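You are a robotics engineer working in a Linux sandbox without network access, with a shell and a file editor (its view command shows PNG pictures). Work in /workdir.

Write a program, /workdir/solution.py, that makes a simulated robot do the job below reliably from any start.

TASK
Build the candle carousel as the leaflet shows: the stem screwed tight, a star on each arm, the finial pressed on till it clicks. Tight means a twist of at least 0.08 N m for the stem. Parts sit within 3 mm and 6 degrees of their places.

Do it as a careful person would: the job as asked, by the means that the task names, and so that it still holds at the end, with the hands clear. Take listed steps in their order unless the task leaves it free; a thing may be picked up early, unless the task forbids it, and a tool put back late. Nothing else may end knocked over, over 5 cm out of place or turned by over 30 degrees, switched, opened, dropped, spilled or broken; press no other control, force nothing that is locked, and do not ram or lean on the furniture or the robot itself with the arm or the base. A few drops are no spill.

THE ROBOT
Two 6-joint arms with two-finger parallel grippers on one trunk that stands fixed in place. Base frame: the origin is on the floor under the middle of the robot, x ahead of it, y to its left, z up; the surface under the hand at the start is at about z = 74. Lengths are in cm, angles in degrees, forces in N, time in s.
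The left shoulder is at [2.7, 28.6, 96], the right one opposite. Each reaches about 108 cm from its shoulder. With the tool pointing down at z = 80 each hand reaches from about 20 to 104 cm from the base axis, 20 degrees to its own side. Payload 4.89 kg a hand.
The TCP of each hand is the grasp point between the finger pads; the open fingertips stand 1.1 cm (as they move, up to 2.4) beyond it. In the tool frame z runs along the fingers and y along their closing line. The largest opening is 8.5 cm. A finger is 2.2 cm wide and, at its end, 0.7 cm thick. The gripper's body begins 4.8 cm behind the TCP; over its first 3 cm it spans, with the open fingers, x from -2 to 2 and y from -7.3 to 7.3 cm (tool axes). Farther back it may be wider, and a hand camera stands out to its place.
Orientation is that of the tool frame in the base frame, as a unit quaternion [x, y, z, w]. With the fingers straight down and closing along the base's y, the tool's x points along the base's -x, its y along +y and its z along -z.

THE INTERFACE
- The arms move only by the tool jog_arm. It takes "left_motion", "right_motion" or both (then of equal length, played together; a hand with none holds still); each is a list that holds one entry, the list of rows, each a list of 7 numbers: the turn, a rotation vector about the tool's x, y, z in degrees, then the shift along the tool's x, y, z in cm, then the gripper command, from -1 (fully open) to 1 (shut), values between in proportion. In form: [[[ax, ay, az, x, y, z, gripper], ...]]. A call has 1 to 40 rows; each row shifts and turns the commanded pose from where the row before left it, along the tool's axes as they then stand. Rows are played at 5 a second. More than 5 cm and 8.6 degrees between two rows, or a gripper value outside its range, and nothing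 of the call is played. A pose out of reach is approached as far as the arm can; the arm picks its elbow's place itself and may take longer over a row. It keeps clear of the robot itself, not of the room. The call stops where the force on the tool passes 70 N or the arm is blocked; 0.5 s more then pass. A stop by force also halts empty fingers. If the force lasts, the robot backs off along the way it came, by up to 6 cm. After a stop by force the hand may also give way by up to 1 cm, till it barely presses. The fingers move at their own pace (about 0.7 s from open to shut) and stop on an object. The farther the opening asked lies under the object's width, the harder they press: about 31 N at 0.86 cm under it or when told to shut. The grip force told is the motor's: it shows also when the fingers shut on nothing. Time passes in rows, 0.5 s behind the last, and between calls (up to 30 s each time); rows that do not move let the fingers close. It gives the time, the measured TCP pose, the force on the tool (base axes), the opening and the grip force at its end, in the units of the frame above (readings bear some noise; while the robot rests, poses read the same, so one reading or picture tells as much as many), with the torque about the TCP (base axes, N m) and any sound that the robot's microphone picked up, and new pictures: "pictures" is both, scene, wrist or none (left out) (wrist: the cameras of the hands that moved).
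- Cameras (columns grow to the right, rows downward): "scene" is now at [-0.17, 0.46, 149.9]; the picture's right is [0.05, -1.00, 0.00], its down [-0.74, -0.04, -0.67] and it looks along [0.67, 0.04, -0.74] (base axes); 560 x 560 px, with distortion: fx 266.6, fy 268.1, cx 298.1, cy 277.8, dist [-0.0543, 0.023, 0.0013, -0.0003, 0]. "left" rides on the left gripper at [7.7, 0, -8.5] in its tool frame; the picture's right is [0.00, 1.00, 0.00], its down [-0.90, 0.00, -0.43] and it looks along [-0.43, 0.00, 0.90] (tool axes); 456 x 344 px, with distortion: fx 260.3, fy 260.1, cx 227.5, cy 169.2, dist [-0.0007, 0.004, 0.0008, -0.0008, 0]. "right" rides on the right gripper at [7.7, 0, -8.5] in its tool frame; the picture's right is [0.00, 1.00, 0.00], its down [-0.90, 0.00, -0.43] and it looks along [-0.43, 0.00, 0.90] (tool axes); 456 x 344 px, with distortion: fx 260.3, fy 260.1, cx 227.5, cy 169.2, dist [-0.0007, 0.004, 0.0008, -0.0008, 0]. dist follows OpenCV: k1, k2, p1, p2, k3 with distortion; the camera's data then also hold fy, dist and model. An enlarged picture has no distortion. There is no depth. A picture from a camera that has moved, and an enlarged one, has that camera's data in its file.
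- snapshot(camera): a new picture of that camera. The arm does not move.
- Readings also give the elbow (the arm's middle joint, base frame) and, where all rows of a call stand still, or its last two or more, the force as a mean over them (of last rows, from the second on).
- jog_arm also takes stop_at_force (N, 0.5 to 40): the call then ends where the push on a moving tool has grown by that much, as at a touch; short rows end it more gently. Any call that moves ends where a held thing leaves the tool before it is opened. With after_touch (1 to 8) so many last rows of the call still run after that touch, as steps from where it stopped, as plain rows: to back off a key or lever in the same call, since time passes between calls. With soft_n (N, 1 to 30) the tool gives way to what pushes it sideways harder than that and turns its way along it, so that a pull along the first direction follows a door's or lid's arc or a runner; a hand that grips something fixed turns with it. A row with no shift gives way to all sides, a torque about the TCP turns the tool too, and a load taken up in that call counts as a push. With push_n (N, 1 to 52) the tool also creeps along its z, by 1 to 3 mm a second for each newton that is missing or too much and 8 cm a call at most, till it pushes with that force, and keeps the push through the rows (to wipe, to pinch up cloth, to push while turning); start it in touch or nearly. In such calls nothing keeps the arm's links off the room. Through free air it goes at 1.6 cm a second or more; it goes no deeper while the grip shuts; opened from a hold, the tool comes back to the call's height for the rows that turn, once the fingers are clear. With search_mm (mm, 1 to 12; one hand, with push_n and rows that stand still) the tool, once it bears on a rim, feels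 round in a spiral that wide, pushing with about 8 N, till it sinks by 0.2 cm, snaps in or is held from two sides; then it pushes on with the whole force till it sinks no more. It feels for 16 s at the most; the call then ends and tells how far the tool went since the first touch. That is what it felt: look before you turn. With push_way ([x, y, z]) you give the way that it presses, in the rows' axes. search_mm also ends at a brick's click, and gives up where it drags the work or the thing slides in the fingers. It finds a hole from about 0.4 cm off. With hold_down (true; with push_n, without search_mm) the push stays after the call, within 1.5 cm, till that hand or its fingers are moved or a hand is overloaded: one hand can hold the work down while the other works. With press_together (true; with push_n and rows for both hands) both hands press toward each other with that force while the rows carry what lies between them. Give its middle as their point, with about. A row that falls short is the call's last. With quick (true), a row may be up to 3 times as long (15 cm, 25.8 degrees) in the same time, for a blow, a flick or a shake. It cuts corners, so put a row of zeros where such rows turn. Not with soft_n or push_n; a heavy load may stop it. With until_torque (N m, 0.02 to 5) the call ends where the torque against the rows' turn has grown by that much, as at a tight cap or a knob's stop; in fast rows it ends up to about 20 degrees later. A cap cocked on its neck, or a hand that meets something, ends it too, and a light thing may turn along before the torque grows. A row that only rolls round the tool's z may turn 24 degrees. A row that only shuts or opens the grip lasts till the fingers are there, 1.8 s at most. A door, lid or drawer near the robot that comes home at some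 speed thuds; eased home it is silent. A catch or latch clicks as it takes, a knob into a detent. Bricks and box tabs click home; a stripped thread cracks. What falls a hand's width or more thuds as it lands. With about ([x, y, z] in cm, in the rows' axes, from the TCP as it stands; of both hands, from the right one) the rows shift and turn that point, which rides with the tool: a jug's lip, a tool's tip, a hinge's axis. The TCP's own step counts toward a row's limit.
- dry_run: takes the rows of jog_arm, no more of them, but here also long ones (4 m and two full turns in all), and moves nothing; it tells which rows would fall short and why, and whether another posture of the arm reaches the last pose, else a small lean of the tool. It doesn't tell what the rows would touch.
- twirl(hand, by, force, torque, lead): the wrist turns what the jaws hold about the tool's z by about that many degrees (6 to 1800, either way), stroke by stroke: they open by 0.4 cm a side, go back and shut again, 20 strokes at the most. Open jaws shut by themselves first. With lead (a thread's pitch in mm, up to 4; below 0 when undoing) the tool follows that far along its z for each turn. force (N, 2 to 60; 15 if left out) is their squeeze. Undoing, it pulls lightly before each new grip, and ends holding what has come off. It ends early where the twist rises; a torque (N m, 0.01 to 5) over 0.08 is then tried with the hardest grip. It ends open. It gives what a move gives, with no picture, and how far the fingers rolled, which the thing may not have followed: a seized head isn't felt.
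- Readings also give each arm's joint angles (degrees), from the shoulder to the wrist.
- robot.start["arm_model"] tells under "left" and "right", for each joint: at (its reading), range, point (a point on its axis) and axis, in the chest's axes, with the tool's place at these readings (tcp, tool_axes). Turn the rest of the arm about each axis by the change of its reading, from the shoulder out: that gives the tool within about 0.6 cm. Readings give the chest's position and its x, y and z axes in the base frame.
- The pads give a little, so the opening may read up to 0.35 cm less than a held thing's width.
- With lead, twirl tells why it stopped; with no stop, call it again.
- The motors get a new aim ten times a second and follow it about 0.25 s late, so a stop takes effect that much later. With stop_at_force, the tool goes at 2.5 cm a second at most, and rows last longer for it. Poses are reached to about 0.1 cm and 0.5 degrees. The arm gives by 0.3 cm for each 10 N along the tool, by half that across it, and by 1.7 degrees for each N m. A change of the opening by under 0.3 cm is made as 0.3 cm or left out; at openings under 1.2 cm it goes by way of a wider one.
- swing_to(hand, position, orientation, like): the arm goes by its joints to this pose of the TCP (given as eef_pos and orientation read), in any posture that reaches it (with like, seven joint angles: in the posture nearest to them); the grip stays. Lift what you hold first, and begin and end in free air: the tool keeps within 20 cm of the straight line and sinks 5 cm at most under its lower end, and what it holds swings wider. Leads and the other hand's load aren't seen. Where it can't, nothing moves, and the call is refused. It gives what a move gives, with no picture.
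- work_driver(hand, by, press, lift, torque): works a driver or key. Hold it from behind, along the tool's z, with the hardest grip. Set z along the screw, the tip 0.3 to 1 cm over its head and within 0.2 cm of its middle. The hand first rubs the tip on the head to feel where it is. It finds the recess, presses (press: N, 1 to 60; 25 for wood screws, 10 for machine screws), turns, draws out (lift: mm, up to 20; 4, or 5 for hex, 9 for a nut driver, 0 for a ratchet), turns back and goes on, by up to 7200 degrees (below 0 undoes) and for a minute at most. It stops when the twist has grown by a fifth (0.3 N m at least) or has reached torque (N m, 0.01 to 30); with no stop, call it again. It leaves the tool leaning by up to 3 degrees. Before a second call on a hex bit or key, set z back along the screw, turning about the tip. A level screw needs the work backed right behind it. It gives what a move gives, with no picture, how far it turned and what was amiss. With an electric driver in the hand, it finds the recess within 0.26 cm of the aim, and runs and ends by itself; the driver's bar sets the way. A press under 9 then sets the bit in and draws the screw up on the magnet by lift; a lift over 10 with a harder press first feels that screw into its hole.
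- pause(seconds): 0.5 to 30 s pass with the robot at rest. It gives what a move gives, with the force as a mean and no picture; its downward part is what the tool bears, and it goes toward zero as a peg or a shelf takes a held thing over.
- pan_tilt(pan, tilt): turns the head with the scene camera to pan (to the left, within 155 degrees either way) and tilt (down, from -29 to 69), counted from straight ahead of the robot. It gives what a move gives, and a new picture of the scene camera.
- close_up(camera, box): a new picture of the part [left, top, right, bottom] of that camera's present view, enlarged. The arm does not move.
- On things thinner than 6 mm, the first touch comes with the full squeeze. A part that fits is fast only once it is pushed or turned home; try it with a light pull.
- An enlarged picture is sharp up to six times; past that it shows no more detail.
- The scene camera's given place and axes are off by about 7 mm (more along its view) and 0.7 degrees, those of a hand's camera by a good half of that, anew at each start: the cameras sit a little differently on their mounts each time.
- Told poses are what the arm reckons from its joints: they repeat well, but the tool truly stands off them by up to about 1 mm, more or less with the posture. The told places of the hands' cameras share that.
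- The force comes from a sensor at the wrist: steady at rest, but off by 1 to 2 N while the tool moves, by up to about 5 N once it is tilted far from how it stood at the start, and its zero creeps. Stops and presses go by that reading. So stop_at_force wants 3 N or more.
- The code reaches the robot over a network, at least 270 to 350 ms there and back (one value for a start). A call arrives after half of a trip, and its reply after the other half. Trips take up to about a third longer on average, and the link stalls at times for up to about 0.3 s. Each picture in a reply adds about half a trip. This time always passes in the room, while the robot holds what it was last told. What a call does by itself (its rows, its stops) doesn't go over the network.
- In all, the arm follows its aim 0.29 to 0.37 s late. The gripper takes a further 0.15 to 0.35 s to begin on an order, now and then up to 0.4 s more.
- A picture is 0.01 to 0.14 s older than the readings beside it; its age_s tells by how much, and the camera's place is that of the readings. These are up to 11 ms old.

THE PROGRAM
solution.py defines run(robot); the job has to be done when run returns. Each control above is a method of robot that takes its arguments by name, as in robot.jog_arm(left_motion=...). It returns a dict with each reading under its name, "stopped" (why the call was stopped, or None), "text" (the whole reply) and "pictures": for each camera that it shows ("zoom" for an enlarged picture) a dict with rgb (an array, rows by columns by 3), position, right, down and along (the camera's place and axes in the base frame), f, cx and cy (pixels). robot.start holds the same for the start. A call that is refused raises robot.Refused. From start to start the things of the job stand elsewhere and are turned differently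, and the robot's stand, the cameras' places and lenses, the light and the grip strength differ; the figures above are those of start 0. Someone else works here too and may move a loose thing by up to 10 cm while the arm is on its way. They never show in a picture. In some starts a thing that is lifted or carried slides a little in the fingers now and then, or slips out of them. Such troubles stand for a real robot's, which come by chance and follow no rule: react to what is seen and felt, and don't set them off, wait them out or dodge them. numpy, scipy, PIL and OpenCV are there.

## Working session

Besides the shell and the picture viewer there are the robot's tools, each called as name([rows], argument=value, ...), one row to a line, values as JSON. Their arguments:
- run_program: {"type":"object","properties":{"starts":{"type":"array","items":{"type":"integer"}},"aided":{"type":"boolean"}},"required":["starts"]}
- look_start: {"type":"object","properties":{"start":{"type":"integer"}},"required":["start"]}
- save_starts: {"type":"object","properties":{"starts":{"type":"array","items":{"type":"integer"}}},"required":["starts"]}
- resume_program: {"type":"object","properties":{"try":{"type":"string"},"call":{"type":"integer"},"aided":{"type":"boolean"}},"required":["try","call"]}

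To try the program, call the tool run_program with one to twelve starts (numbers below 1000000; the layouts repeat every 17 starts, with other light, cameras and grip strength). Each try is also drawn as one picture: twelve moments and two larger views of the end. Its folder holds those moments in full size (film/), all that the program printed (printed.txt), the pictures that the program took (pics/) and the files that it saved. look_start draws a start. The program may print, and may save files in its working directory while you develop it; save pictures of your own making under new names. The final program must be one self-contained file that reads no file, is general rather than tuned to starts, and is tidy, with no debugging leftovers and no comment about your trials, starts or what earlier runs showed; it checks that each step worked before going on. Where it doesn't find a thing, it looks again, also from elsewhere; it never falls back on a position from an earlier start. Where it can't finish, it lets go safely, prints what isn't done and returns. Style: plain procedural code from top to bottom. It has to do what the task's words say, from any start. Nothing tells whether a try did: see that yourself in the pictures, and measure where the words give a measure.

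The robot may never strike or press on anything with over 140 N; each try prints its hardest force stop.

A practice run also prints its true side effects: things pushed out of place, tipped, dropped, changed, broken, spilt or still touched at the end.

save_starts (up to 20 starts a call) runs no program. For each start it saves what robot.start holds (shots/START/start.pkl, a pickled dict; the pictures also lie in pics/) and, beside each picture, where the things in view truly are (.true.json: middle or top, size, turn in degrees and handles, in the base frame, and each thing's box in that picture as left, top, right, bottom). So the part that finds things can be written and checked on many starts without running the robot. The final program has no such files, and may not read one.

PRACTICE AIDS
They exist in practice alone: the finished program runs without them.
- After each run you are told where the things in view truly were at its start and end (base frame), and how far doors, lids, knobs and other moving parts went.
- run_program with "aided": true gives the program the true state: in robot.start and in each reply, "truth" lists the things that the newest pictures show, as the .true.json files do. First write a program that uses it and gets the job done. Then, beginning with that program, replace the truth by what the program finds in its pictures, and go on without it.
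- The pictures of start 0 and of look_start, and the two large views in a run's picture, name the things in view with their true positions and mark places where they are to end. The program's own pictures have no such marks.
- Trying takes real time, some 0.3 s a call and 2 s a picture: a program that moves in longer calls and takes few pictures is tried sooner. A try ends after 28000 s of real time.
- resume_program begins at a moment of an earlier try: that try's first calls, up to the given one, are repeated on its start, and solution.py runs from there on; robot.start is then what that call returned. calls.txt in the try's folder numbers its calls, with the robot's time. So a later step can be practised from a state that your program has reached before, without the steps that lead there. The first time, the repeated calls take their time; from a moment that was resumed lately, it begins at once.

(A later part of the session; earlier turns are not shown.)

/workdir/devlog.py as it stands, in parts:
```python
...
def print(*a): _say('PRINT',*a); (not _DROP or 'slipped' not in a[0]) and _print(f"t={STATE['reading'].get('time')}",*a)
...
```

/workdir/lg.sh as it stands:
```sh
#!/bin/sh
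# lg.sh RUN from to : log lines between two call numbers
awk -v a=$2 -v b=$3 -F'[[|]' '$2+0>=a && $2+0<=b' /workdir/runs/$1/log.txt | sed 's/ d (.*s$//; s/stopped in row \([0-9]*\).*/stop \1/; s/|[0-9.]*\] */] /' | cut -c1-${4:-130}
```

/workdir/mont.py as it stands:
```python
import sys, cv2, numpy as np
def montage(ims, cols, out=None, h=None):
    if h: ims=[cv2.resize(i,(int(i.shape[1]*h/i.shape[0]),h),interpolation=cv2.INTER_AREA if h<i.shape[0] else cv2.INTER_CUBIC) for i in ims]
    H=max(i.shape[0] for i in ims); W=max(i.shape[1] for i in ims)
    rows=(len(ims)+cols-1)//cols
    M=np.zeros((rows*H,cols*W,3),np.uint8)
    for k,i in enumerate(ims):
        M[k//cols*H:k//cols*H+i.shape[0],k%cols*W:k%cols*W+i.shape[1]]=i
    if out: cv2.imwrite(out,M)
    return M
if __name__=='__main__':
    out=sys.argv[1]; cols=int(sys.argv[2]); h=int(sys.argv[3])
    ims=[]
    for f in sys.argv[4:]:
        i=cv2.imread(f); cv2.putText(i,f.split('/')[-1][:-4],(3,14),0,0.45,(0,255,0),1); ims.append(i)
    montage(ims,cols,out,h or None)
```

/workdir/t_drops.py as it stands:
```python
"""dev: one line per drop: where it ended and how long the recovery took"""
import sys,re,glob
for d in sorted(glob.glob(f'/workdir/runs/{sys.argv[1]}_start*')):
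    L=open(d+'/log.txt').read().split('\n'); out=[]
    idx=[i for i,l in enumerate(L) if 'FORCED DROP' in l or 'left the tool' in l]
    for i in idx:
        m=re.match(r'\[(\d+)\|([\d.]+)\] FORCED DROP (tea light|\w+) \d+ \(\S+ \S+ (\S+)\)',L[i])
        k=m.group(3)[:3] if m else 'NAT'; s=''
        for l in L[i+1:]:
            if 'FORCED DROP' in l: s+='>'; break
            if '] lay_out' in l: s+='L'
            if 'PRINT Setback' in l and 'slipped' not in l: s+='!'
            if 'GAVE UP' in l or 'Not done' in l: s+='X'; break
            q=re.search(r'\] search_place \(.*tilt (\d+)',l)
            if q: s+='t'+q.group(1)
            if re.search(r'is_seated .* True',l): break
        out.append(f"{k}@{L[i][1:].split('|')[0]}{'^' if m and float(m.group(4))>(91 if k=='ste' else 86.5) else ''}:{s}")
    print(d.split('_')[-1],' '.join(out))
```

run_program(starts=[0,1,2,3,4,5,7,8,10,12], aided=true)

```text
start 0: the program ran to its end; ended at 1524 s after 594 calls; force stops 0; side effects: none; picture: runs/020_start0/film.png
truly, at the start (base frame, cm): carousel base middle [92.1, -2.8, 75.3], turned -89.0 degrees; red tea light middle [74.1, -16.7, 74.7], turned 152.0 degrees; red tea light middle [79.8, -24.3, 74.7], turned -152.0 degrees; red tea light middle [72.0, -29.3, 74.7], turned 176.0 degrees; three-armed crown middle [80.8, 22.2, 76.1], turned -93.0 degrees; star charm middle [92.9, -17.5, 78.9], turned -175.0 degrees; star charm middle [93.5, -24.5, 78.9], turned -175.0 degrees; star charm middle [94.0, -31.5, 78.9], turned -175.0 degrees; fan wheel middle [83.1, 34.1, 76.4], turned -93.0 degrees; stem middle [81.9, 12.2, 82.7], turned 177.0 degrees; finial middle [78.0, -40.1, 75.3], turned 167.0 degrees; peg board middle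 [82.5, 23.1, 75.4], turned -93.0 degrees
truly, at the end (base frame, cm): carousel base middle [71.3, -2.1, 75.3], turned -89.0 degrees; red tea light middle [69.0, -6.0, 75.6], turned 153.0 degrees; red tea light middle [69.0, 1.6, 75.6], turned -166.0 degrees; red tea light middle [75.6, -2.0, 75.6], turned -168.0 degrees; three-armed crown middle [69.7, -2.1, 86.5], turned -90.0 degrees; star charm middle [74.5, -7.8, 84.7], turned -60.0 degrees; star charm middle [64.7, -2.0, 84.7], turned -177.0 degrees; star charm middle [74.6, 3.6, 84.7], turned 59.0 degrees; fan wheel middle [66.1, 4.4, 75.4], turned -143.0 degrees; stem middle [71.3, -2.1, 83.2], turned 163.0 degrees; finial middle [73.8, -6.2, 75.6], turned -98.0 degrees; peg board middle [82.5, 23.1, 75.4], turned -93.0 degrees; star stand middle [93.7, -24.5, 77.6], turned -85.0 degrees
t=828.2 Setback: the fan was not where the fingers came down.
t=876.3 Setback: the fan was not where the fingers came down.
t=923.1 Setback: the fan was not where the fingers came down.
t=971.5 Setback: the fan was not where the fingers came down.
t=1023.3 Setback: the fan was not where the fingers came down.
t=1023.3 GAVE UP fan
t=1224.5 Setback: no grip on the finial is in reach.
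t=1295.2 Setback: no grip on the finial is in reach.
t=1373.2 Setback: no grip on the finial is in reach.
t=1444.0 Setback: no grip on the finial is in reach.
t=1514.7 Setback: no grip on the finial is in reach.
t=1514.7 Not done: the finial
real 2446s

start 1: the program ran to its end; ended at 1192 s after 470 calls; force stops 0; side effects: none; picture: runs/020_start1/film.png
truly, at the start (base frame, cm): carousel base middle [87.9, -5.4, 75.3], turned -94.0 degrees; red tea light middle [72.3, -13.8, 74.7], turned 173.0 degrees; red tea light middle [85.0, -19.2, 74.7], turned -149.0 degrees; red tea light middle [83.7, -28.8, 74.7], turned 174.0 degrees; three-armed crown middle [89.6, 23.4, 76.1], turned -111.0 degrees; star charm middle [94.5, -18.7, 78.9], turned 180.0 degrees; star charm middle [94.4, -25.7, 78.9], turned 180.0 degrees; star charm middle [94.4, -32.7, 78.9], turned 180.0 degrees; fan wheel middle [95.3, 34.1, 76.4], turned -111.0 degrees; stem middle [87.5, 13.5, 82.7], turned 159.0 degrees; finial middle [94.0, -41.5, 75.3], turned -171.0 degrees
truly, at the end (base frame, cm): carousel base middle [71.1, -1.8, 75.3], turned -94.0 degrees; red tea light middle [68.7, -5.5, 75.6], turned -176.0 degrees; red tea light middle [69.2, 2.1, 75.6], turned -169.0 degrees; red tea light middle [75.6, -2.2, 75.6], turned -160.0 degrees; three-armed crown middle [69.6, -1.7, 86.5], turned -95.0 degrees; star charm middle [73.9, -7.8, 84.7], turned -66.0 degrees; star charm middle [64.7, -1.3, 84.7], turned 175.0 degrees; star charm middle [75.0, 3.5, 84.7], turned 55.0 degrees; fan wheel middle [71.1, -1.9, 88.6], turned -139.0 degrees; stem middle [71.1, -1.8, 83.2], turned 155.0 degrees; finial middle [71.1, -1.8, 91.2], turned -89.0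 degrees; peg board middle [91.4, 23.8, 75.4], turned -111.0 degrees; star stand middle [94.6, -25.7, 77.6], turned -90.0 degrees
t=1186.4 The carousel is built.
real 1938s

start 2: the program ran to its end; ended at 1613 s after 668 calls; force stops 0; side effects: none; picture: runs/020_start2/film.png
truly, at the start (base frame, cm): carousel base middle [87.7, -7.7, 75.3], turned -76.0 degrees; red tea light middle [73.9, -14.0, 74.7], turned -162.0 degrees; red tea light middle [76.3, -24.8, 74.7], turned 169.0 degrees; red tea light middle [83.9, -35.4, 74.7], turned 169.0 degrees; three-armed crown middle [92.4, 24.7, 76.1], turned -102.0 degrees; star charm middle [94.1, -24.4, 78.9], turned -169.0 degrees; star charm middle [95.4, -31.3, 78.9], turned -169.0 degrees; star charm middle [96.7, -38.2, 78.9], turned -169.0 degrees; fan wheel middle [96.3, 36.2, 76.4], turned -102.0 degrees; stem middle [91.9, 14.6, 82.7], turned 168.0 degrees; finial middle [76.0, -42.6, 75.3], turned 159.0 degrees; star stand middle [95.6, -31.3, 77.6], turned -79.0 degrees
truly, at the end (base frame, cm): carousel base middle [71.2, -1.2, 75.3], turned -85.0 degrees; red tea light middle [75.5, -0.8, 75.6], turned -156.0 degrees; red tea light middle [68.6, 2.5, 75.6], turned 159.0 degrees; red tea light middle [69.3, -5.2, 75.6], turned -170.0 degrees; three-armed crown middle [69.5, -1.3, 86.5], turned -86.0 degrees; star charm middle [74.9, -6.6, 84.7], turned -55.0 degrees; star charm middle [64.6, -1.7, 84.7], turned -174.0 degrees; star charm middle [74.0, 4.8, 84.7], turned 64.0 degrees; fan wheel middle [75.2, 7.6, 75.2], turned 9.0 degrees; stem middle [71.2, -1.2, 83.2], turned 159.0 degrees; finial middle [71.2, -1.2, 91.2], turned -134.0 degrees; peg board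 middle [94.1, 25.4, 75.4], turned -102.0 degrees; star stand middle [95.5, -31.3, 77.6], turned -79.0 degrees
t=526.9 Setback: the star was not where the fingers came down.
t=903.3 Setback: the fan was not where the fingers came down.
t=951.7 Setback: the fan was not where the fingers came down.
t=999.4 Setback: the fan was not where the fingers came down.
t=1050.1 Setback: the fan was not where the fingers came down.
t=1101.4 Setback: the fan was not where the fingers came down.
t=1101.4 GAVE UP fan
t=1245.7 Setback: no grip on the finial is in reach.
t=1357.6 Setback: the finial does not sit in its place.
t=1367.7 Setback: the finial does not sit in its place.
t=1604.5 The carousel is built.
real 2803s

start 3: the program ran to its end; ended at 4276 s after 1648 calls; force stops 3, the hardest at 83 N; side effects: none; picture: runs/020_start3/film.png
truly, at the start (base frame, cm): carousel base middle [85.6, -3.9, 75.3], turned -65.0 degrees; red tea light middle [75.8, -19.1, 74.7], turned 153.0 degrees; red tea light middle [76.1, -26.0, 74.7], turned 164.0 degrees; red tea light middle [75.8, -37.3, 74.7], turned -145.0 degrees; three-armed crown middle [89.3, 24.1, 76.1], turned -64.0 degrees; star charm middle [94.9, -27.5, 78.9], turned 167.0 degrees; star charm middle [93.4, -34.3, 78.9], turned 167.0 degrees; star charm middle [91.8, -41.1, 78.9], turned 167.0 degrees; fan wheel middle [85.6, 35.6, 76.4], turned -64.0 degrees; stem middle [95.1, 15.8, 82.7], turned -154.0 degrees; finial middle [71.4, -31.2, 75.3], turned -178.0 degrees
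truly, at the end (base frame, cm): carousel base middle [71.3, -2.1, 75.3], turned -81.0 degrees; red tea light middle [68.4, 1.3, 75.6], turned 132.0 degrees; red tea light middle [75.7, -1.3, 75.6], turned 158.0 degrees; red tea light middle [69.8, -6.1, 75.6], turned -120.0 degrees; three-armed crown middle [72.3, 3.8, 76.4], turned 133.0 degrees; star charm middle [69.9, 0.3, 76.9], turned 67.0 degrees; star charm middle [82.9, -11.8, 74.3], turned 13.0 degrees; star charm middle [81.3, 6.1, 74.8], turned 34.0 degrees; fan wheel middle [69.7, 7.1, 75.4], turned -160.0 degrees; stem middle [71.3, -2.1, 83.2], turned -153.0 degrees; finial middle [71.3, -2.0, 91.3], turned -109.0 degrees; peg board middle [90.3, 25.7, 75.4], turned -64.0 degrees; star stand middle [93.5, -34.3, 77.6], turned -103.0 degrees
t=841.1 Setback: no grip on the star is in reach.
t=942.2 Setback: no grip on the star is in reach.
t=1040.9 Setback: no grip on the star is in reach.
t=1158.1 Setback: no grip on the star is in reach.
t=1342.5 Setback: the star was not found.
t=1438.9 Setback: no grip on the star is in reach.
t=1438.9 GAVE UP star
t=1537.5 Setback: no grip on the star is in reach.
t=1629.6 Setback: no grip on the star is in reach.
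t=1718.7 Setback: no grip on the star is in reach.
t=1809.6 Setback: no grip on the star is in reach.
t=1898.9 Setback: no grip on the star is in reach.
t=2041.8 Setback: the star was not where the fingers came down.
t=2041.8 GAVE UP star
t=2146.4 Setback: the fan was not found.
t=2223.5 Setback: the fan was not found.
t=2294.1 Setback: the fan was not found.
t=2384.4 Setback: the fan was not found.
t=2481.8 Setback: the fan was not found.
t=2481.8 GAVE UP fan
t=2741.4 Setback: no grip on the star is in reach.
t=2922.5 Setback: the star was not found.
t=3114.6 Setback: the star was not found.
t=3312.7 Setback: the star was not found.
t=3510.5 Setback: the star was not found.
t=3738.0 Setback: the star was not found.
t=3738.0 GAVE UP star
t=3827.9 Setback: the right hand did not get where it was sent.
t=3914.0 Setback: the right hand did not get where it was sent.
t=3995.2 Setback: the right hand did not get where it was sent.
t=4098.0 Setback: the finial was not where the fingers came down.
t=4267.0 Setback: the finial does not sit in its place.
t=4267.0 Not done: the finial
real 6269s

start 4: the program ran to its end; ended at 2023 s after 725 calls; force stops 0; side effects: none; picture: runs/020_start4/film.png
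truly, at the start (base frame, cm): carousel base middle [88.6, -3.5, 75.3], turned -77.0 degrees; red tea light middle [71.6, -14.9, 74.7], turned -145.0 degrees; red tea light middle [80.8, -27.5, 74.7], turned -163.0 degrees; red tea light middle [71.4, -32.5, 74.7], turned 154.0 degrees; three-armed crown middle [82.1, 21.2, 76.1], turned -100.0 degrees; star charm middle [95.3, -22.3, 78.9], turned 177.0 degrees; star charm middle [94.9, -29.3, 78.9], turned 177.0 degrees; star charm middle [94.5, -36.3, 78.9], turned 177.0 degrees; fan wheel middle [85.7, 32.8, 76.4], turned -100.0 degrees; stem middle [82.0, 11.1, 82.7], turned 170.0 degrees; finial middle [87.2, -46.0, 75.3], turned 148.0 degrees; peg board middle [83.9, 21.9, 75.4], turned -100.0 degrees; star stand middle [95.1, -29.3, 77.6], turned -93.0 degrees
truly, at the end (base frame, cm): carousel base middle [71.5, -2.0, 75.3], turned -77.0 degrees; red tea light middle [75.7, -1.1, 75.6], turned -132.0 degrees; red tea light middle [70.2, -6.2, 75.6], turned -128.0 degrees; red tea light middle [68.5, 1.2, 75.6], turned 136.0 degrees; three-armed crown middle [69.9, -2.3, 86.5], turned -78.0 degrees; star charm middle [75.8, -6.9, 84.7], turned -48.0 degrees; star charm middle [65.0, -3.3, 84.7], turned -168.0 degrees; star charm middle [73.5, 4.3, 84.7], turned 71.0 degrees; fan wheel middle [71.5, -2.0, 88.6], turned -123.0 degrees; stem middle [71.5, -2.0, 83.2], turned 170.0 degrees; finial middle [74.5, -10.0, 74.7], turned -161.0 degrees; peg board middle [83.9, 21.9, 75.4], turned -100.0 degrees; star stand middle [95.1, -29.3, 77.6], turned -93.0 degrees
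t=142.7 Setback: the tea light was not where the fingers came down.
t=993.3 Setback: the star would not go on.
t=1749.5 Setback: no grip on the finial is in reach.
t=1817.8 Setback: no grip on the finial is in reach.
t=1883.8 Setback: no grip on the finial is in reach.
t=1948.2 Setback: no grip on the finial is in reach.
t=2015.4 Setback: no grip on the finial is in reach.
t=2015.4 Not done: the finial
real 3270s

start 5: the program ran to its end; ended at 1682 s after 612 calls; force stops 0; side effects: none; picture: runs/020_start5/film.png
truly, at the start (base frame, cm): carousel base middle [88.8, -4.9, 75.3], turned -83.0 degrees; red tea light middle [72.6, -10.2, 74.7], turned 165.0 degrees; red tea light middle [73.0, -23.8, 74.7], turned 178.0 degrees; red tea light middle [81.1, -31.6, 74.7], turned -180.0 degrees; three-armed crown middle [75.7, 20.8, 76.1], turned -96.0 degrees; star charm middle [91.3, -23.2, 78.9], turned -178.0 degrees; star charm middle [91.5, -30.2, 78.9], turned -178.0 degrees; star charm middle [91.8, -37.2, 78.9], turned -178.0 degrees; fan wheel middle [78.5, 32.5, 76.4], turned -96.0 degrees; stem middle [76.2, 10.7, 82.7], turned 174.0 degrees; finial middle [78.6, -44.1, 75.3], turned 157.0 degrees; peg board middle [77.4, 21.6, 75.4], turned -96.0 degrees; star stand middle [91.7, -30.2, 77.6], turned -88.0 degrees
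truly, at the end (base frame, cm): carousel base middle [72.1, 0.1, 75.3], turned -83.0 degrees; red tea light middle [76.5, 0.6, 75.6], turned -144.0 degrees; red tea light middle [69.5, 3.6, 75.6], turned 169.0 degrees; red tea light middle [70.4, -3.9, 75.6], turned -158.0 degrees; three-armed crown middle [70.5, 0.0, 86.5], turned -84.0 degrees; star charm middle [76.0, -5.1, 84.7], turned -54.0 degrees; star charm middle [65.6, -0.5, 84.7], turned -175.0 degrees; star charm middle [74.8, 6.2, 84.7], turned 68.0 degrees; fan wheel middle [72.2, 0.1, 88.6], turned -144.0 degrees; stem middle [72.1, 0.1, 83.2], turned 166.0 degrees; finial middle [73.8, -8.1, 74.8], turned -151.0 degrees; peg board middle [77.4, 21.6, 75.4], turned -96.0 degrees; star stand middle [91.7, -30.2, 77.6], turned -88.0 degrees
t=1212.3 Setback: no grip on the finial is in reach.
t=1332.7 Setback: the finial was not found.
t=1443.8 Setback: the finial was not found.
t=1573.7 Setback: the finial was not found.
t=1667.5 Setback: the finial was not found.
t=1667.5 Not done: the finial
real 2677s

start 7: the program ran to its end; ended at 579 s after 209 calls; force stops 0; side effects: none; picture: runs/020_start7/film.png
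truly, at the start (base frame, cm): carousel base middle [88.9, -5.7, 75.3], turned -114.0 degrees; red tea light middle [75.5, -13.9, 74.7], turned -155.0 degrees; red tea light middle [83.3, -27.4, 74.7], turned -168.0 degrees; red tea light middle [74.5, -35.3, 74.7], turned 165.0 degrees; three-armed crown middle [90.4, 23.1, 76.1], turned -66.0 degrees; star charm middle [93.9, -21.4, 78.9], turned -179.0 degrees; star charm middle [94.1, -28.4, 78.9], turned -179.0 degrees; star charm middle [94.2, -35.4, 78.9], turned -179.0 degrees; fan wheel middle [87.1, 34.7, 76.4], turned -66.0 degrees; stem middle [95.9, 14.6, 82.7], turned -156.0 degrees; finial middle [88.7, -42.3, 75.3], turned 153.0 degrees; peg board middle [91.5, 24.7, 75.4], turned -66.0 degrees; star stand middle [94.2, -28.4, 77.6], turned -89.0 degrees
truly, at the end (base frame, cm): carousel base middle [71.3, -2.0, 75.3], turned -114.0 degrees; red tea light middle [75.3, -3.9, 75.6], turned -150.0 degrees; red tea light middle [70.9, 2.4, 75.6], turned -117.0 degrees; red tea light middle [67.7, -4.6, 75.6], turned -174.0 degrees; three-armed crown middle [69.9, -1.2, 86.5], turned -120.0 degrees; star charm middle [93.9, -21.4, 78.9], turned -179.0 degrees; star charm middle [94.1, -28.4, 78.9], turned -179.0 degrees; star charm middle [83.2, -13.1, 74.8], turned -12.0 degrees; fan wheel middle [87.1, 34.7, 76.4], turned -66.0 degrees; stem middle [71.3, -2.0, 83.2], turned -162.0 degrees; finial middle [88.7, -42.3, 75.3], turned 153.0 degrees; peg board middle [91.5, 24.7, 75.4], turned -66.0 degrees; star stand middle [94.2, -28.4, 77.6], turned -89.0 degrees
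t=533.7 Setback: the seat of the star is out of reach.
t=533.7 Setback: the seat of the star is out of reach.
t=533.7 Setback: the seat of the star is out of reach.
t=533.7 Setback: the seat of the star is out of reach.
t=533.7 Setback: the seat of the star is out of reach.
t=533.7 Not done: the stars, the fan, the finial
real 982s

start 8: the program ran to its end; ended at 4798 s after 1580 calls; force stops 0; side effects: none; picture: runs/020_start8/film.png
truly, at the start (base frame, cm): carousel base middle [85.4, -4.6, 75.3], turned -91.0 degrees; red tea light middle [79.4, -18.9, 74.7], turned 173.0 degrees; red tea light middle [86.5, -27.0, 74.7], turned 165.0 degrees; red tea light middle [70.6, -21.9, 74.7], turned -149.0 degrees; three-armed crown middle [91.2, 23.5, 76.1], turned -114.0 degrees; star charm middle [99.1, -22.9, 78.9], turned 166.0 degrees; star charm middle [97.4, -29.7, 78.9], turned 166.0 degrees; star charm middle [95.6, -36.5, 78.9], turned 166.0 degrees; fan wheel middle [97.6, 33.8, 76.4], turned -114.0 degrees; stem middle [88.5, 13.7, 82.7], turned 156.0 degrees; finial middle [85.2, -43.2, 75.3], turned -173.0 degrees; peg board middle [93.0, 23.7, 75.4], turned -114.0 degrees
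truly, at the end (base frame, cm): carousel base middle [71.2, -2.1, 75.3], turned -91.0 degrees; red tea light middle [69.0, 1.8, 75.6], turned 157.0 degrees; red tea light middle [68.9, -5.8, 75.6], turned 179.0 degrees; red tea light middle [75.6, -2.1, 75.6], turned -136.0 degrees; three-armed crown middle [69.6, -1.9, 86.6], turned -94.0 degrees; star charm middle [64.6, -1.7, 84.8], turned 176.0 degrees; star charm middle [74.8, 3.3, 84.3], turned 56.0 degrees; star charm middle [72.7, -0.3, 75.7], turned 31.0 degrees; fan wheel middle [72.7, 0.4, 87.2], turned -151.0 degrees; stem middle [71.2, -2.1, 83.2], turned 140.0 degrees; finial middle [71.2, -2.1, 91.2], turned -119.0 degrees; peg board middle [93.0, 23.7, 75.4], turned -114.0 degrees; star stand middle [97.5, -29.8, 77.6], turned -104.0 degrees
t=1048.5 Setback: the star was not found.
t=1234.9 Setback: the star was not found.
t=1409.5 Setback: the star was not found.
t=1596.6 Setback: the star was not found.
t=1717.5 Setback: the star was not found.
t=1825.5 Setback: no grip on the star is in reach.
t=1825.5 GAVE UP star
t=2127.1 Setback: the star was not found.
t=2261.1 Setback: no grip on the star is in reach.
t=2471.6 Setback: the star was not found.
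t=2584.7 Setback: the left hand did not get where it was sent.
t=2590.9 Setback: the left hand did not get where it was sent.
t=2778.8 Setback: the left hand did not get where it was sent.
t=2778.8 GAVE UP star
t=2785.6 Setback: the left hand did not get where it was sent.
t=2917.9 Setback: the fan was not found.
t=2994.0 Setback: the fan was not found.
t=3075.4 Setback: the fan was not found.
t=3150.8 Setback: the fan was not found.
t=3243.8 Setback: the fan was not found.
t=3243.8 GAVE UP fan
t=3596.0 Setback: the star was not found.
t=3831.5 Setback: the star was not found.
t=4003.9 Setback: the star was not where the fingers came down.
t=4173.2 Setback: the star was not where the fingers came down.
t=4340.4 Setback: the star was not where the fingers came down.
t=4488.7 Setback: the star was not where the fingers came down.
t=4488.7 GAVE UP star
t=4649.4 Setback: the finial was not where the fingers came down.
t=4791.9 The carousel is built.
real 6925s

start 10: the program ran to its end; ended at 1719 s after 648 calls; force stops 0; side effects: none; picture: runs/020_start10/film.png
truly, at the start (base frame, cm): carousel base middle [90.9, -7.8, 75.3], turned -89.0 degrees; red tea light middle [74.7, -11.7, 74.7], turned -170.0 degrees; red tea light middle [83.5, -23.1, 74.7], turned 166.0 degrees; red tea light middle [83.9, -34.6, 74.7], turned 169.0 degrees; three-armed crown middle [77.1, 20.4, 76.1], turned -65.0 degrees; star charm middle [93.2, -27.3, 78.9], turned -179.0 degrees; star charm middle [93.3, -34.3, 78.9], turned -179.0 degrees; star charm middle [93.4, -41.3, 78.9], turned -179.0 degrees; fan wheel middle [73.5, 31.9, 76.4], turned -65.0 degrees; stem middle [82.8, 12.0, 82.7], turned -155.0 degrees; finial middle [78.9, -34.4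, 75.3], turned -165.0 degrees; peg board middle [78.2, 22.0, 75.4], turned -65.0 degrees
truly, at the end (base frame, cm): carousel base middle [72.4, 0.4, 75.3], turned -89.0 degrees; red tea light middle [70.3, -3.4, 75.6], turned -167.0 degrees; red tea light middle [70.1, 4.1, 75.6], turned 129.0 degrees; red tea light middle [76.8, 0.5, 75.6], turned -175.0 degrees; three-armed crown middle [70.8, 0.4, 86.5], turned -89.0 degrees; star charm middle [75.8, -5.1, 84.7], turned -59.0 degrees; star charm middle [65.9, 0.3, 84.7], turned -178.0 degrees; star charm middle [75.6, 6.2, 84.7], turned 61.0 degrees; fan wheel middle [72.2, 10.4, 75.2], turned 148.0 degrees; stem middle [72.4, 0.4, 83.2], turned -169.0 degrees; finial middle [72.4, 0.4, 91.2], turned -167.0 degrees; peg board middle [78.2, 22.0, 75.4], turned -65.0 degrees; star stand middle [93.5, -34.3, 77.6], turned -89.0 degrees
t=138.1 Setback: the tea light was not where the fingers came down.
t=976.8 Setback: the fan was not where the fingers came down.
t=1022.0 Setback: the fan was not where the fingers came down.
t=1069.9 Setback: the fan was not where the fingers came down.
t=1119.1 Setback: the fan was not where the fingers came down.
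t=1162.8 Setback: the fan was not where the fingers came down.
t=1162.8 GAVE UP fan
t=1709.8 The carousel is built.
real 2901s

start 12: the program ran to its end; ended at 1295 s after 486 calls; force stops 0; side effects: none; picture: runs/020_start12/film.png
truly, at the start (base frame, cm): carousel base middle [89.8, -5.5, 75.3], turned -65.0 degrees; red tea light middle [82.3, -20.0, 74.7], turned 159.0 degrees; red tea light middle [76.6, -26.8, 74.7], turned -174.0 degrees; red tea light middle [76.8, -37.3, 74.7], turned -148.0 degrees; three-armed crown middle [82.7, 23.7, 76.1], turned -91.0 degrees; star charm middle [91.5, -21.2, 78.9], turned -169.0 degrees; star charm middle [92.8, -28.1, 78.9], turned -169.0 degrees; star charm middle [94.2, -35.0, 78.9], turned -169.0 degrees; fan wheel middle [84.5, 35.7, 76.4], turned -91.0 degrees; stem middle [84.1, 13.7, 82.7], turned 179.0 degrees; finial middle [88.8, -42.7, 75.3], turned -155.0 degrees; peg board middle [84.3, 24.7, 75.4], turned -91.0 degrees
truly, at the end (base frame, cm): carousel base middle [71.5, -1.9, 75.3], turned -70.0 degrees; red tea light middle [70.7, -6.3, 75.6], turned -151.0 degrees; red tea light middle [75.6, -0.5, 75.6], turned -154.0 degrees; red tea light middle [68.2, 1.0, 75.6], turned -158.0 degrees; three-armed crown middle [70.0, -2.4, 86.5], turned -73.0 degrees; star charm middle [76.3, -6.4, 84.7], turned -43.0 degrees; star charm middle [65.3, -3.8, 84.7], turned -161.0 degrees; star charm middle [73.0, 4.5, 84.7], turned 78.0 degrees; fan wheel middle [71.5, -1.9, 88.6], turned -114.0 degrees; stem middle [71.5, -1.9, 83.2], turned 169.0 degrees; finial middle [60.4, -14.7, 74.7], turned 118.0 degrees; peg board middle [84.3, 24.7, 75.4], turned -91.0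 degrees; star stand middle [93.0, -28.1, 77.6], turned -79.0 degrees
t=982.5 Setback: the finial was not found.
t=1038.2 Setback: the finial was not found.
t=1261.0 Setback: the seat of the finial is out of reach.
t=1261.0 Setback: the seat of the finial is out of reach.
t=1261.0 Setback: the seat of the finial is out of reach.
t=1261.0 Not done: the finial
real 2069s
```

```bash
cd /workdir; python3 t_drops.py 020; ./lg.sh 020_start7 170 210 130 | grep -v "home_in\|recognise\|search_place star" | tail -14; echo; ./lg.sh 020_start12 385 490 130 | grep -v "home_in\|search_place finial" | tail -50
```

```text
start0 sta@184^:t72 fan@297^:t18!t19!t19!t19!t19!X fin@452^:t97!t98!t97!t96!t95!X
start1 sta@166^:t92 fan@323^: fin@409:t88t89L
start10 sta@205^:t71 fan@338^:t0!t0!t0!t0!t0!X fin@516^:t87t87L
start12 sta@178^:t92 fan@302: fin@344^:!!t87!!!X
start2 sta@193^:t91!t92 fan@338^:t0!t0!t0!t0!t0!X fin@474^:t88!t87
start3 sta@197^: fan@864^:!!!!!X fin@1483^:t88!t87!t88!t86!t89t89L
start4 NAT@216:t92!t91 NAT@340:t91 sta@408:t92t93L NAT@546:t11 fin@591^:t87!t88!t88!t87!t88!X
start5 sta@167^:t99t95t71L NAT@187:t95t71L fan@365^: fin@440^:t119!!!!!X
start7 sta@172^:t92!!!!!X
start8 sta@159^: fan@937^:!!!!!X NAT@1483:t92!t89t89 NAT@1536:t89
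[188] sight star 0.58 (81.77 -12.96 74.95) yaw -13.9 tilt 92.2
[189] set_fingers 0.0 -> 1.15 F(-1.3 -1.8 1.1)
[194] sight crown 0.61 (71.29 -2.04 85.59) yaw 35.2 tilt 0.6
[197] measure_load star 0.56 (76.61 1.53 92.53) yaw 24.6 tilt 1.6
[197] measure_load star 0.56 (76.60 1.53 92.53) yaw 24.6 tilt 1.7
[199] jog_arm r (75.05 0.13 91.17) F (-4.7 -4.4 2.0) gap 1.15 stop 7
[200] PRINT Setback: the seat of the star is out of reach.
[200] PRINT Setback: the seat of the star is out of reach.
[200] PRINT Setback: the seat of the star is out of reach.
[200] PRINT Setback: the seat of the star is out of reach.
[200] PRINT Setback: the seat of the star is out of reach.
[200] PRINT Not done: the stars, the fan, the finial
[206] jog_arm r (79.76 -12.00 77.09) F (-0.1 -1.8 0.5) gap 1.15 stop 13
[207] set_fingers 2.1 -> 2.12 F(-0.3 -1.9 0.2)

[393] survey sta(94.0 -35.3) sta(92.8 -28.4) sta(91.6 -21.5) bas(72.4 -2.0) fin(60.0 -15.2)
[393] choose_grasp finial att (13 -15 0 1) lean 15
[395] sight finial 0.30 (59.23 -15.29 73.86) yaw -0.0 tilt 0.1
[398] survey sta(94.0 -34.9) sta(92.8 -28.0) sta(91.6 -21.1) bas(71.6 -2.0) fin(86.8 37.2)
[398] choose_grasp finial att (2 -8 13 57) lean 15
[401] sight finial 0.14 (85.55 35.96 74.00) yaw -0.0 tilt 0.0
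[401] PRINT Setback: the finial was not found.
[405] changed_places (61.2 -14.8)
[407] sight finial 0.31 (70.35 -2.41 90.16) yaw 19.7 tilt 2.1
[409] recognise finial 0.48 (60.92 -14.58 74.12) yaw -31.0 tilt 91.1
[409] recognise finial 0.37 (61.18 -14.48 73.74) yaw 102.6 tilt 92.4
[413] search_place (60.55 -14.65 74.64) yaw 126.7 tilt 87.4 right
[413] is_seated finial False d (-10.98 -12.78 -15.33) tilt 87.4 dyaw 107.1
[413] choose_grasp finial att (11 -32 7 11) lean -55
[413] choose_hand right
[416] sight finial 0.51 (60.44 -14.70 74.68) yaw 126.7 tilt 87.5
[418] set_fingers 0.0 -> 1.44 F(-3.0 -0.2 5.2)
[421] sight base 0.59 (71.51 -1.95 73.96) yaw 19.5 tilt 0.1
[425] measure_load finial 0.53 (71.53 -2.01 95.40) yaw 124.0 tilt 0.9
[425] measure_load finial 0.51 (71.57 -2.05 95.62) yaw 124.0 tilt 0.5
[432] jog_arm r (72.80 -3.24 92.84) F (-0.7 -2.0 3.1) gap 1.44 stop 10
[433] measure_load finial 0.54 (71.51 -1.95 90.22) yaw 124.5 tilt 0.2
[433] measure_load finial 0.53 (71.52 -1.96 90.32) yaw 124.5 tilt 0.2
[433] is_seated finial False d (-0.01 -0.01 0.36) tilt 0.2 dyaw 0.1
[437] sight base 0.59 (71.49 -2.00 73.97) yaw 19.5 tilt 0.1
[441] measure_load finial 0.53 (71.41 -2.01 95.46) yaw 124.4 tilt 0.4
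[441] measure_load finial 0.50 (71.45 -2.05 95.69) yaw 124.4 tilt 0.2
[448] jog_arm r (72.90 -3.23 92.83) F (-0.6 -1.4 3.5) gap 1.44 stop 11
[449] measure_load finial 0.55 (71.56 -1.95 90.20) yaw 124.9 tilt 0.7
[449] measure_load finial 0.53 (71.58 -1.97 90.33) yaw 124.9 tilt 0.8
[449] is_seated finial False d (0.07 0.00 0.35) tilt 0.8 dyaw 0.4
[453] sight base 0.59 (71.52 -1.99 73.96) yaw 19.5 tilt 0.1
[457] measure_load finial 0.51 (71.43 -1.95 95.64) yaw 124.6 tilt 0.4
[457] measure_load finial 0.50 (71.44 -1.97 95.74) yaw 124.6 tilt 0.4
[460] jog_arm r (72.80 -3.20 92.83) F (-0.5 -2.1 3.3) gap 1.44 stop 10
[461] measure_load finial 0.54 (71.49 -1.91 90.17) yaw 124.6 tilt 0.4
[461] measure_load finial 0.53 (71.51 -1.94 90.31) yaw 124.6 tilt 0.2
[461] is_seated finial False d (-0.05 0.03 0.34) tilt 0.2 dyaw 0.1
[465] sight base 0.59 (71.50 -1.93 73.98) yaw 19.6 tilt 0.1
[469] measure_load finial 0.53 (71.42 -1.86 95.44) yaw 124.9 tilt 1.1
[469] measure_load finial 0.50 (71.39 -1.83 95.26) yaw 124.9 tilt 0.8
[476] jog_arm r (72.87 -3.29 93.38) F (-0.2 -0.9 2.3) gap 1.44 stop 8
[477] measure_load finial 0.60 (71.83 -2.31 91.65) yaw 124.5 tilt 13.5
[477] measure_load finial 0.50 (71.52 -1.94 90.46) yaw 124.8 tilt 0.4
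[477] is_seated finial False d (0.28 -0.40 1.67) tilt 13.5 dyaw -0.0
[478] PRINT Setback: the seat of the finial is out of reach.
[478] PRINT Setback: the seat of the finial is out of reach.
[478] PRINT Setback: the seat of the finial is out of reach.
[478] PRINT Not done: the finial
[484] set_fingers 2.4 -> 2.45 F(-2.6 0.0 0.0)
```

```bash
cd /workdir && grep -n "stop" runs/020_start3/log.txt | awk -F'F \\(' '{split($2,a,/[ )]/); if (a[1]^2+a[2]^2+a[3]^2>64) print}' | grep -v twirl | sed 's/stopped in row \([0-9]*\).*/stop \1/' | cut -c1-110 | head; ./lg.sh 020_start3 190 330 130 | grep -v "home_in\|search_place star\|survey" | awk 'NR<48'
```

```text
[190] sight star 0.64 (93.55 -34.34 80.28) yaw 167.2 tilt 0.1
[192] set_fingers 0.0 -> 1.19 F(0.0 0.2 0.8)
[196] jog_arm r (69.07 -10.58 96.16) F (0.4 -0.1 0.4) gap 1.73  ['heard: thud']
[197] set_fingers 0.0 -> 0.0 F(0.4 -0.5 0.5)
[197] FORCED DROP star 27 (69.08 -10.49 96.14) yaw -163.5 tilt 165.0
[198] set_fingers 2.2 -> 2.21 F(0.8 -0.3 0.8)
[199] PRINT Setback: the star slipped out of the fingers.
[204] changed_places (73.2 -4.0) (98.4 -7.2) (82.0 8.0) (100.8 -0.8) (102.8 -6.0)
[206] recognise star 0.56 (72.17 -1.10 76.35) yaw 60.9 tilt 86.0
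[206] recognise star 0.31 (70.72 -1.92 76.94) yaw 58.4 tilt 82.6
[210] search_place None right
[212] recognise star 0.63 (97.40 -10.04 79.89) yaw 163.8 tilt 96.7
[212] recognise star 0.40 (96.24 -7.23 81.55) yaw 163.7 tilt 67.0
[216] search_place None right
[219] recognise star 0.10 (78.28 4.47 77.60) yaw 175.2 tilt 62.9
[219] recognise star 0.10 (78.37 4.37 77.29) yaw 175.3 tilt 63.6
[219] search_place None left
[222] recognise star 0.66 (96.13 -0.69 81.41) yaw 163.7 tilt 68.0
[222] recognise star 0.39 (99.97 -3.58 79.08) yaw 163.7 tilt 96.1
[226] search_place None right
[228] recognise star 0.56 (104.87 -3.66 76.25) yaw 163.5 tilt 69.3
[228] recognise star 0.37 (101.27 -5.32 78.40) yaw 163.3 tilt 68.6
[232] search_place None right
[234] recognise star 0.47 (66.04 -8.29 76.54) yaw -149.0 tilt 96.0
[234] recognise star 0.32 (67.06 -7.96 75.73) yaw -149.4 tilt 97.1
[238] search_place None right
[238] choose_grasp star att (1 -15 -1 -5) lean 15
[240] sight star 0.58 (95.13 -27.53 80.29) yaw 167.0 tilt 0.1
[240] is_seated star False d (30.17 -24.53 -5.60) tilt 0.1 dyaw -22.0
[240] choose_grasp star att (1 -15 -1 -4) lean 15
[240] choose_hand right
[243] sight star 0.62 (95.12 -27.52 80.29) yaw 167.0 tilt 0.1
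[244] set_fingers 0.0 -> 1.19 F(-0.2 -0.4 0.5)
[248] sight crown 0.51 (71.28 -2.07 85.66) yaw 69.1 tilt 3.2
[249] measure_load star 0.61 (66.43 -7.10 92.47) yaw -171.2 tilt 1.1
[249] measure_load star 0.61 (66.44 -7.10 92.46) yaw -171.2 tilt 1.0
[256] jog_arm r (64.71 -2.98 88.56) F (0.3 0.1 1.5) gap 1.19 stop 18
[257] measure_load star 0.62 (65.00 -2.92 85.75) yaw -171.7 tilt 0.3
[257] measure_load star 0.62 (65.01 -2.91 85.73) yaw -171.7 tilt 0.3
[257] is_seated star True d (0.01 0.09 -0.16) tilt 0.3 dyaw -0.7
[258] set_fingers 2.2 -> 2.24 F(0.8 0.2 1.0)
[260] sight crown 0.47 (71.28 -2.10 85.69) yaw 67.6 tilt 3.1
[261] sight star 0.67 (64.96 -2.93 85.89) yaw -172.1 tilt 3.3
[261] is_seated star True d (0.08 -0.03 0.01) tilt 3.3 dyaw 0.1
[264] choose_grasp star att (-8 -15 1 4) lean 15
[266] sight star 0.14 (90.93 -41.16 80.30) yaw 153.5 tilt 0.0
[266] choose_grasp star att (-3 -15 -0 -1) lean 15
```

```bash
cd /workdir && python3 - <<'E'
from ld import *
for run in ('020_start3','020_start8'):
    rec=pickle.load(open(f'runs/{run}/rec.pkl','rb')); last=None
    for k,(c,a,r) in enumerate(rec['calls']):
        for t in r.get('truth') or []:
            if t['name']=='three-armed crown':
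                s=(round(t['centre'][2]),)
                if s!=last: print(run,k+1,'crown',t['centre'],t['tilt'])
                last=s
        if r['stopped'] and c=='jog_arm' and 'stop_at_force' not in a and 'left the tool' not in r['stopped']: print(run,k+1,r['stopped'][:100],r['left_eef_pos'] if 'left_motion' in a else r['right_eef_pos'])
E
```

```text
020_start3 1 crown [89.3, 24.1, 76.1] 0
020_start3 134 crown [89.3, 24.1, 78.6] 0
020_start3 135 crown [69.8, -2.1, 95.2] 0
020_start3 139 crown [69.7, -2.3, 92.0] 0
020_start3 140 crown [69.7, -2.3, 86.5] 0
020_start3 169 crown [69.7, -2.3, 86.6] 4
020_start3 256 crown [69.7, -2.3, 86.5] 4
020_start3 863 crown [69.7, -2.3, 86.6] 4
020_start3 989 crown [69.7, -2.3, 86.5] 3
020_start3 1501 crown [70.1, -1.0, 86.6] 4
020_start3 1501 stopped in row 9 (right hand): the force on the tool passed its limit at 70 N (the readings are from [75.36, -6.27, 84.91]
020_start3 1502 crown [70.1, -1.0, 86.5] 1
020_start3 1527 crown [70.0, -1.1, 86.6] 4
020_start3 1527 stopped in row 9 (right hand): the force on the tool passed its limit at 70 N (the readings are from [75.48, -6.29, 84.88]
020_start3 1528 crown [70.0, -1.0, 86.5] 1
020_start3 1553 crown [70.0, -1.1, 86.6] 4
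020_start3 1553 stopped in row 9 (right hand): the force on the tool passed its limit at 83 N (the readings are from [75.67, -6.37, 84.69]
020_start3 1554 crown [72.3, 3.8, 76.4] 165
020_start8 1 crown [91.2, 23.5, 76.1] 0
020_start8 131 crown [91.1, 23.4, 78.7] 0
020_start8 132 crown [72.5, 1.5, 92.1] 0
020_start8 133 crown [69.5, -2.1, 94.9] 1
020_start8 137 crown [69.6, -2.0, 92.0] 0
020_start8 138 crown [69.5, -2.0, 86.5] 0
020_start8 219 crown [69.5, -2.0, 86.6] 4
020_start8 242 crown [69.5, -2.0, 86.5] 4
020_start8 872 crown [69.6, -1.9, 86.6] 4
020_start8 873 crown [69.6, -2.2, 86.5] 3
020_start8 912 crown [69.6, -1.9, 86.6] 4
020_start8 913 crown [69.5, -2.0, 86.5] 3
020_start8 936 crown [69.6, -2.0, 86.6] 4
```

```bash
cd /workdir && ./lg.sh 020_start12 344 385 110 | grep -v "home_in\|survey\|choose_grasp" | head -40; echo; ./lg.sh 020_start5 440 500 110 | grep -v "home_in\|survey\|choose_grasp" | head -40
```

```text
[344] set_fingers 0.0 -> 0.0 F(-0.2 -0.2 -0.5)
[344] FORCED DROP finial 41 (71.10 -2.06 96.00) yaw -159.8 tilt 164.7
[345] set_fingers 2.4 -> 2.48 F(-0.1 -0.5 -0.4)
[346] PRINT Setback: the finial slipped out of the fingers.
[351] changed_places 
[353] sight finial 0.30 (70.75 -2.18 90.01) yaw 19.7 tilt 2.5
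[355] recognise finial 0.36 (68.32 -1.04 77.25) yaw 170.7 tilt 82.8
[355] recognise finial 0.28 (66.95 -3.44 76.96) yaw -0.3 tilt 10.1
[355] search_place None right
[364] sight finial 0.12 (87.06 25.17 74.00) yaw 0.0 tilt 0.0
[370] sight finial 0.26 (59.24 -15.27 73.80) yaw 0.0 tilt 0.1
[376] sight finial 0.12 (83.56 36.68 73.99) yaw -0.0 tilt 0.0
[376] PRINT Setback: the finial was not found.
[380] changed_places 
[382] sight finial 0.28 (72.39 -1.80 90.00) yaw 19.8 tilt 6.7
[384] recognise finial 0.42 (68.38 -4.14 78.49) yaw -118.9 tilt 103.5
[384] recognise finial 0.27 (68.36 -1.12 77.24) yaw 97.0 tilt 84.7
[384] search_place None right

[440] set_fingers 0.0 -> 0.0 F(0.7 -0.8 0.4)
[440] FORCED DROP finial 38 (72.03 -2.74 95.44) yaw -160.6 tilt 164.6
[441] set_fingers 2.4 -> 2.48 F(1.0 -1.0 0.4)
[442] PRINT Setback: the finial slipped out of the fingers.
[447] changed_places (73.6 -8.8) (102.8 4.8) (102.8 0.0) (100.4 -39.2) (98.8 -43.6)
[449] sight finial 0.29 (71.33 -0.17 90.02) yaw 6.1 tilt 2.7
[451] recognise finial 0.46 (74.16 -6.92 74.81) yaw 7.9 tilt 99.3
[451] recognise finial 0.38 (74.22 -6.92 74.76) yaw 4.7 tilt 98.3
[453] search_place finial 0.35 (74.29 -6.94 74.93) yaw 19.8 tilt 105.2
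[455] search_place finial 0.37 (73.48 -7.53 75.17) yaw 23.8 tilt 102.5
[455] search_place finial 0.33 (73.81 -7.24 75.09) yaw 33.5 tilt 109.8
[455] search_place finial 0.39 (73.50 -7.22 75.25) yaw 42.6 tilt 111.1
[455] search_place (73.52 -7.18 75.31) yaw 48.1 tilt 119.5 right
[455] is_seated finial False d (1.49 -7.27 -14.62) tilt 119.5 dyaw 42.0
[455] choose_hand None
[455] any_grip finial att (11 -1 15 87) w 1.5 at (-1.85 1.09 0.87)
[455] any_grip finial att (-31 10 12 130) w 1.5 at (-1.85 1.09 0.87)
[455] PRINT Setback: no grip on the finial is in reach.
[460] sight finial 0.25 (73.65 -8.02 74.09) yaw 0.0 tilt 0.0
[468] sight finial 0.27 (73.67 -8.02 74.14) yaw 0.0 tilt 0.0
[474] sight finial 0.17 (77.82 33.29 73.99) yaw -0.0 tilt 0.0
[478] changed_places (73.6 -8.4) (102.0 0.4)
[480] recognise finial 0.46 (74.09 -6.97 74.91) yaw 67.5 tilt 96.1
[480] recognise finial 0.39 (74.15 -6.96 74.86) yaw 6.2 tilt 96.0
[482] search_place finial 0.34 (73.95 -7.18 75.03) yaw 21.4 tilt 100.9
[484] search_place finial 0.38 (73.47 -7.70 75.11) yaw 19.5 tilt 97.4
[484] search_place finial 0.31 (73.85 -7.38 74.99) yaw 38.8 tilt 106.1
[484] search_place finial 0.38 (73.43 -7.65 75.18) yaw 34.5 tilt 102.0
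[484] search_place None right
[486] recognise finial 0.61 (103.68 -2.65 78.08) yaw -156.5 tilt 112.3
[486] recognise finial 0.33 (103.64 -2.65 78.10) yaw -139.9 tilt 111.1
[488] search_place finial 0.49 (103.90 -2.46 77.99) yaw -160.4 tilt 113.0
[490] search_place finial 0.29 (104.26 -2.16 77.67) yaw -158.9 tilt 112.4
[490] search_place finial 0.52 (103.83 -2.42 78.03) yaw -162.2 tilt 113.1
[490] search_place finial 0.28 (104.26 -2.14 77.67) yaw -159.8 tilt 112.4
[490] search_place None right
[490] PRINT Setback: the finial was not found.
[495] sight finial 0.26 (73.68 -8.01 74.10) yaw 0.0 tilt 0.0
```

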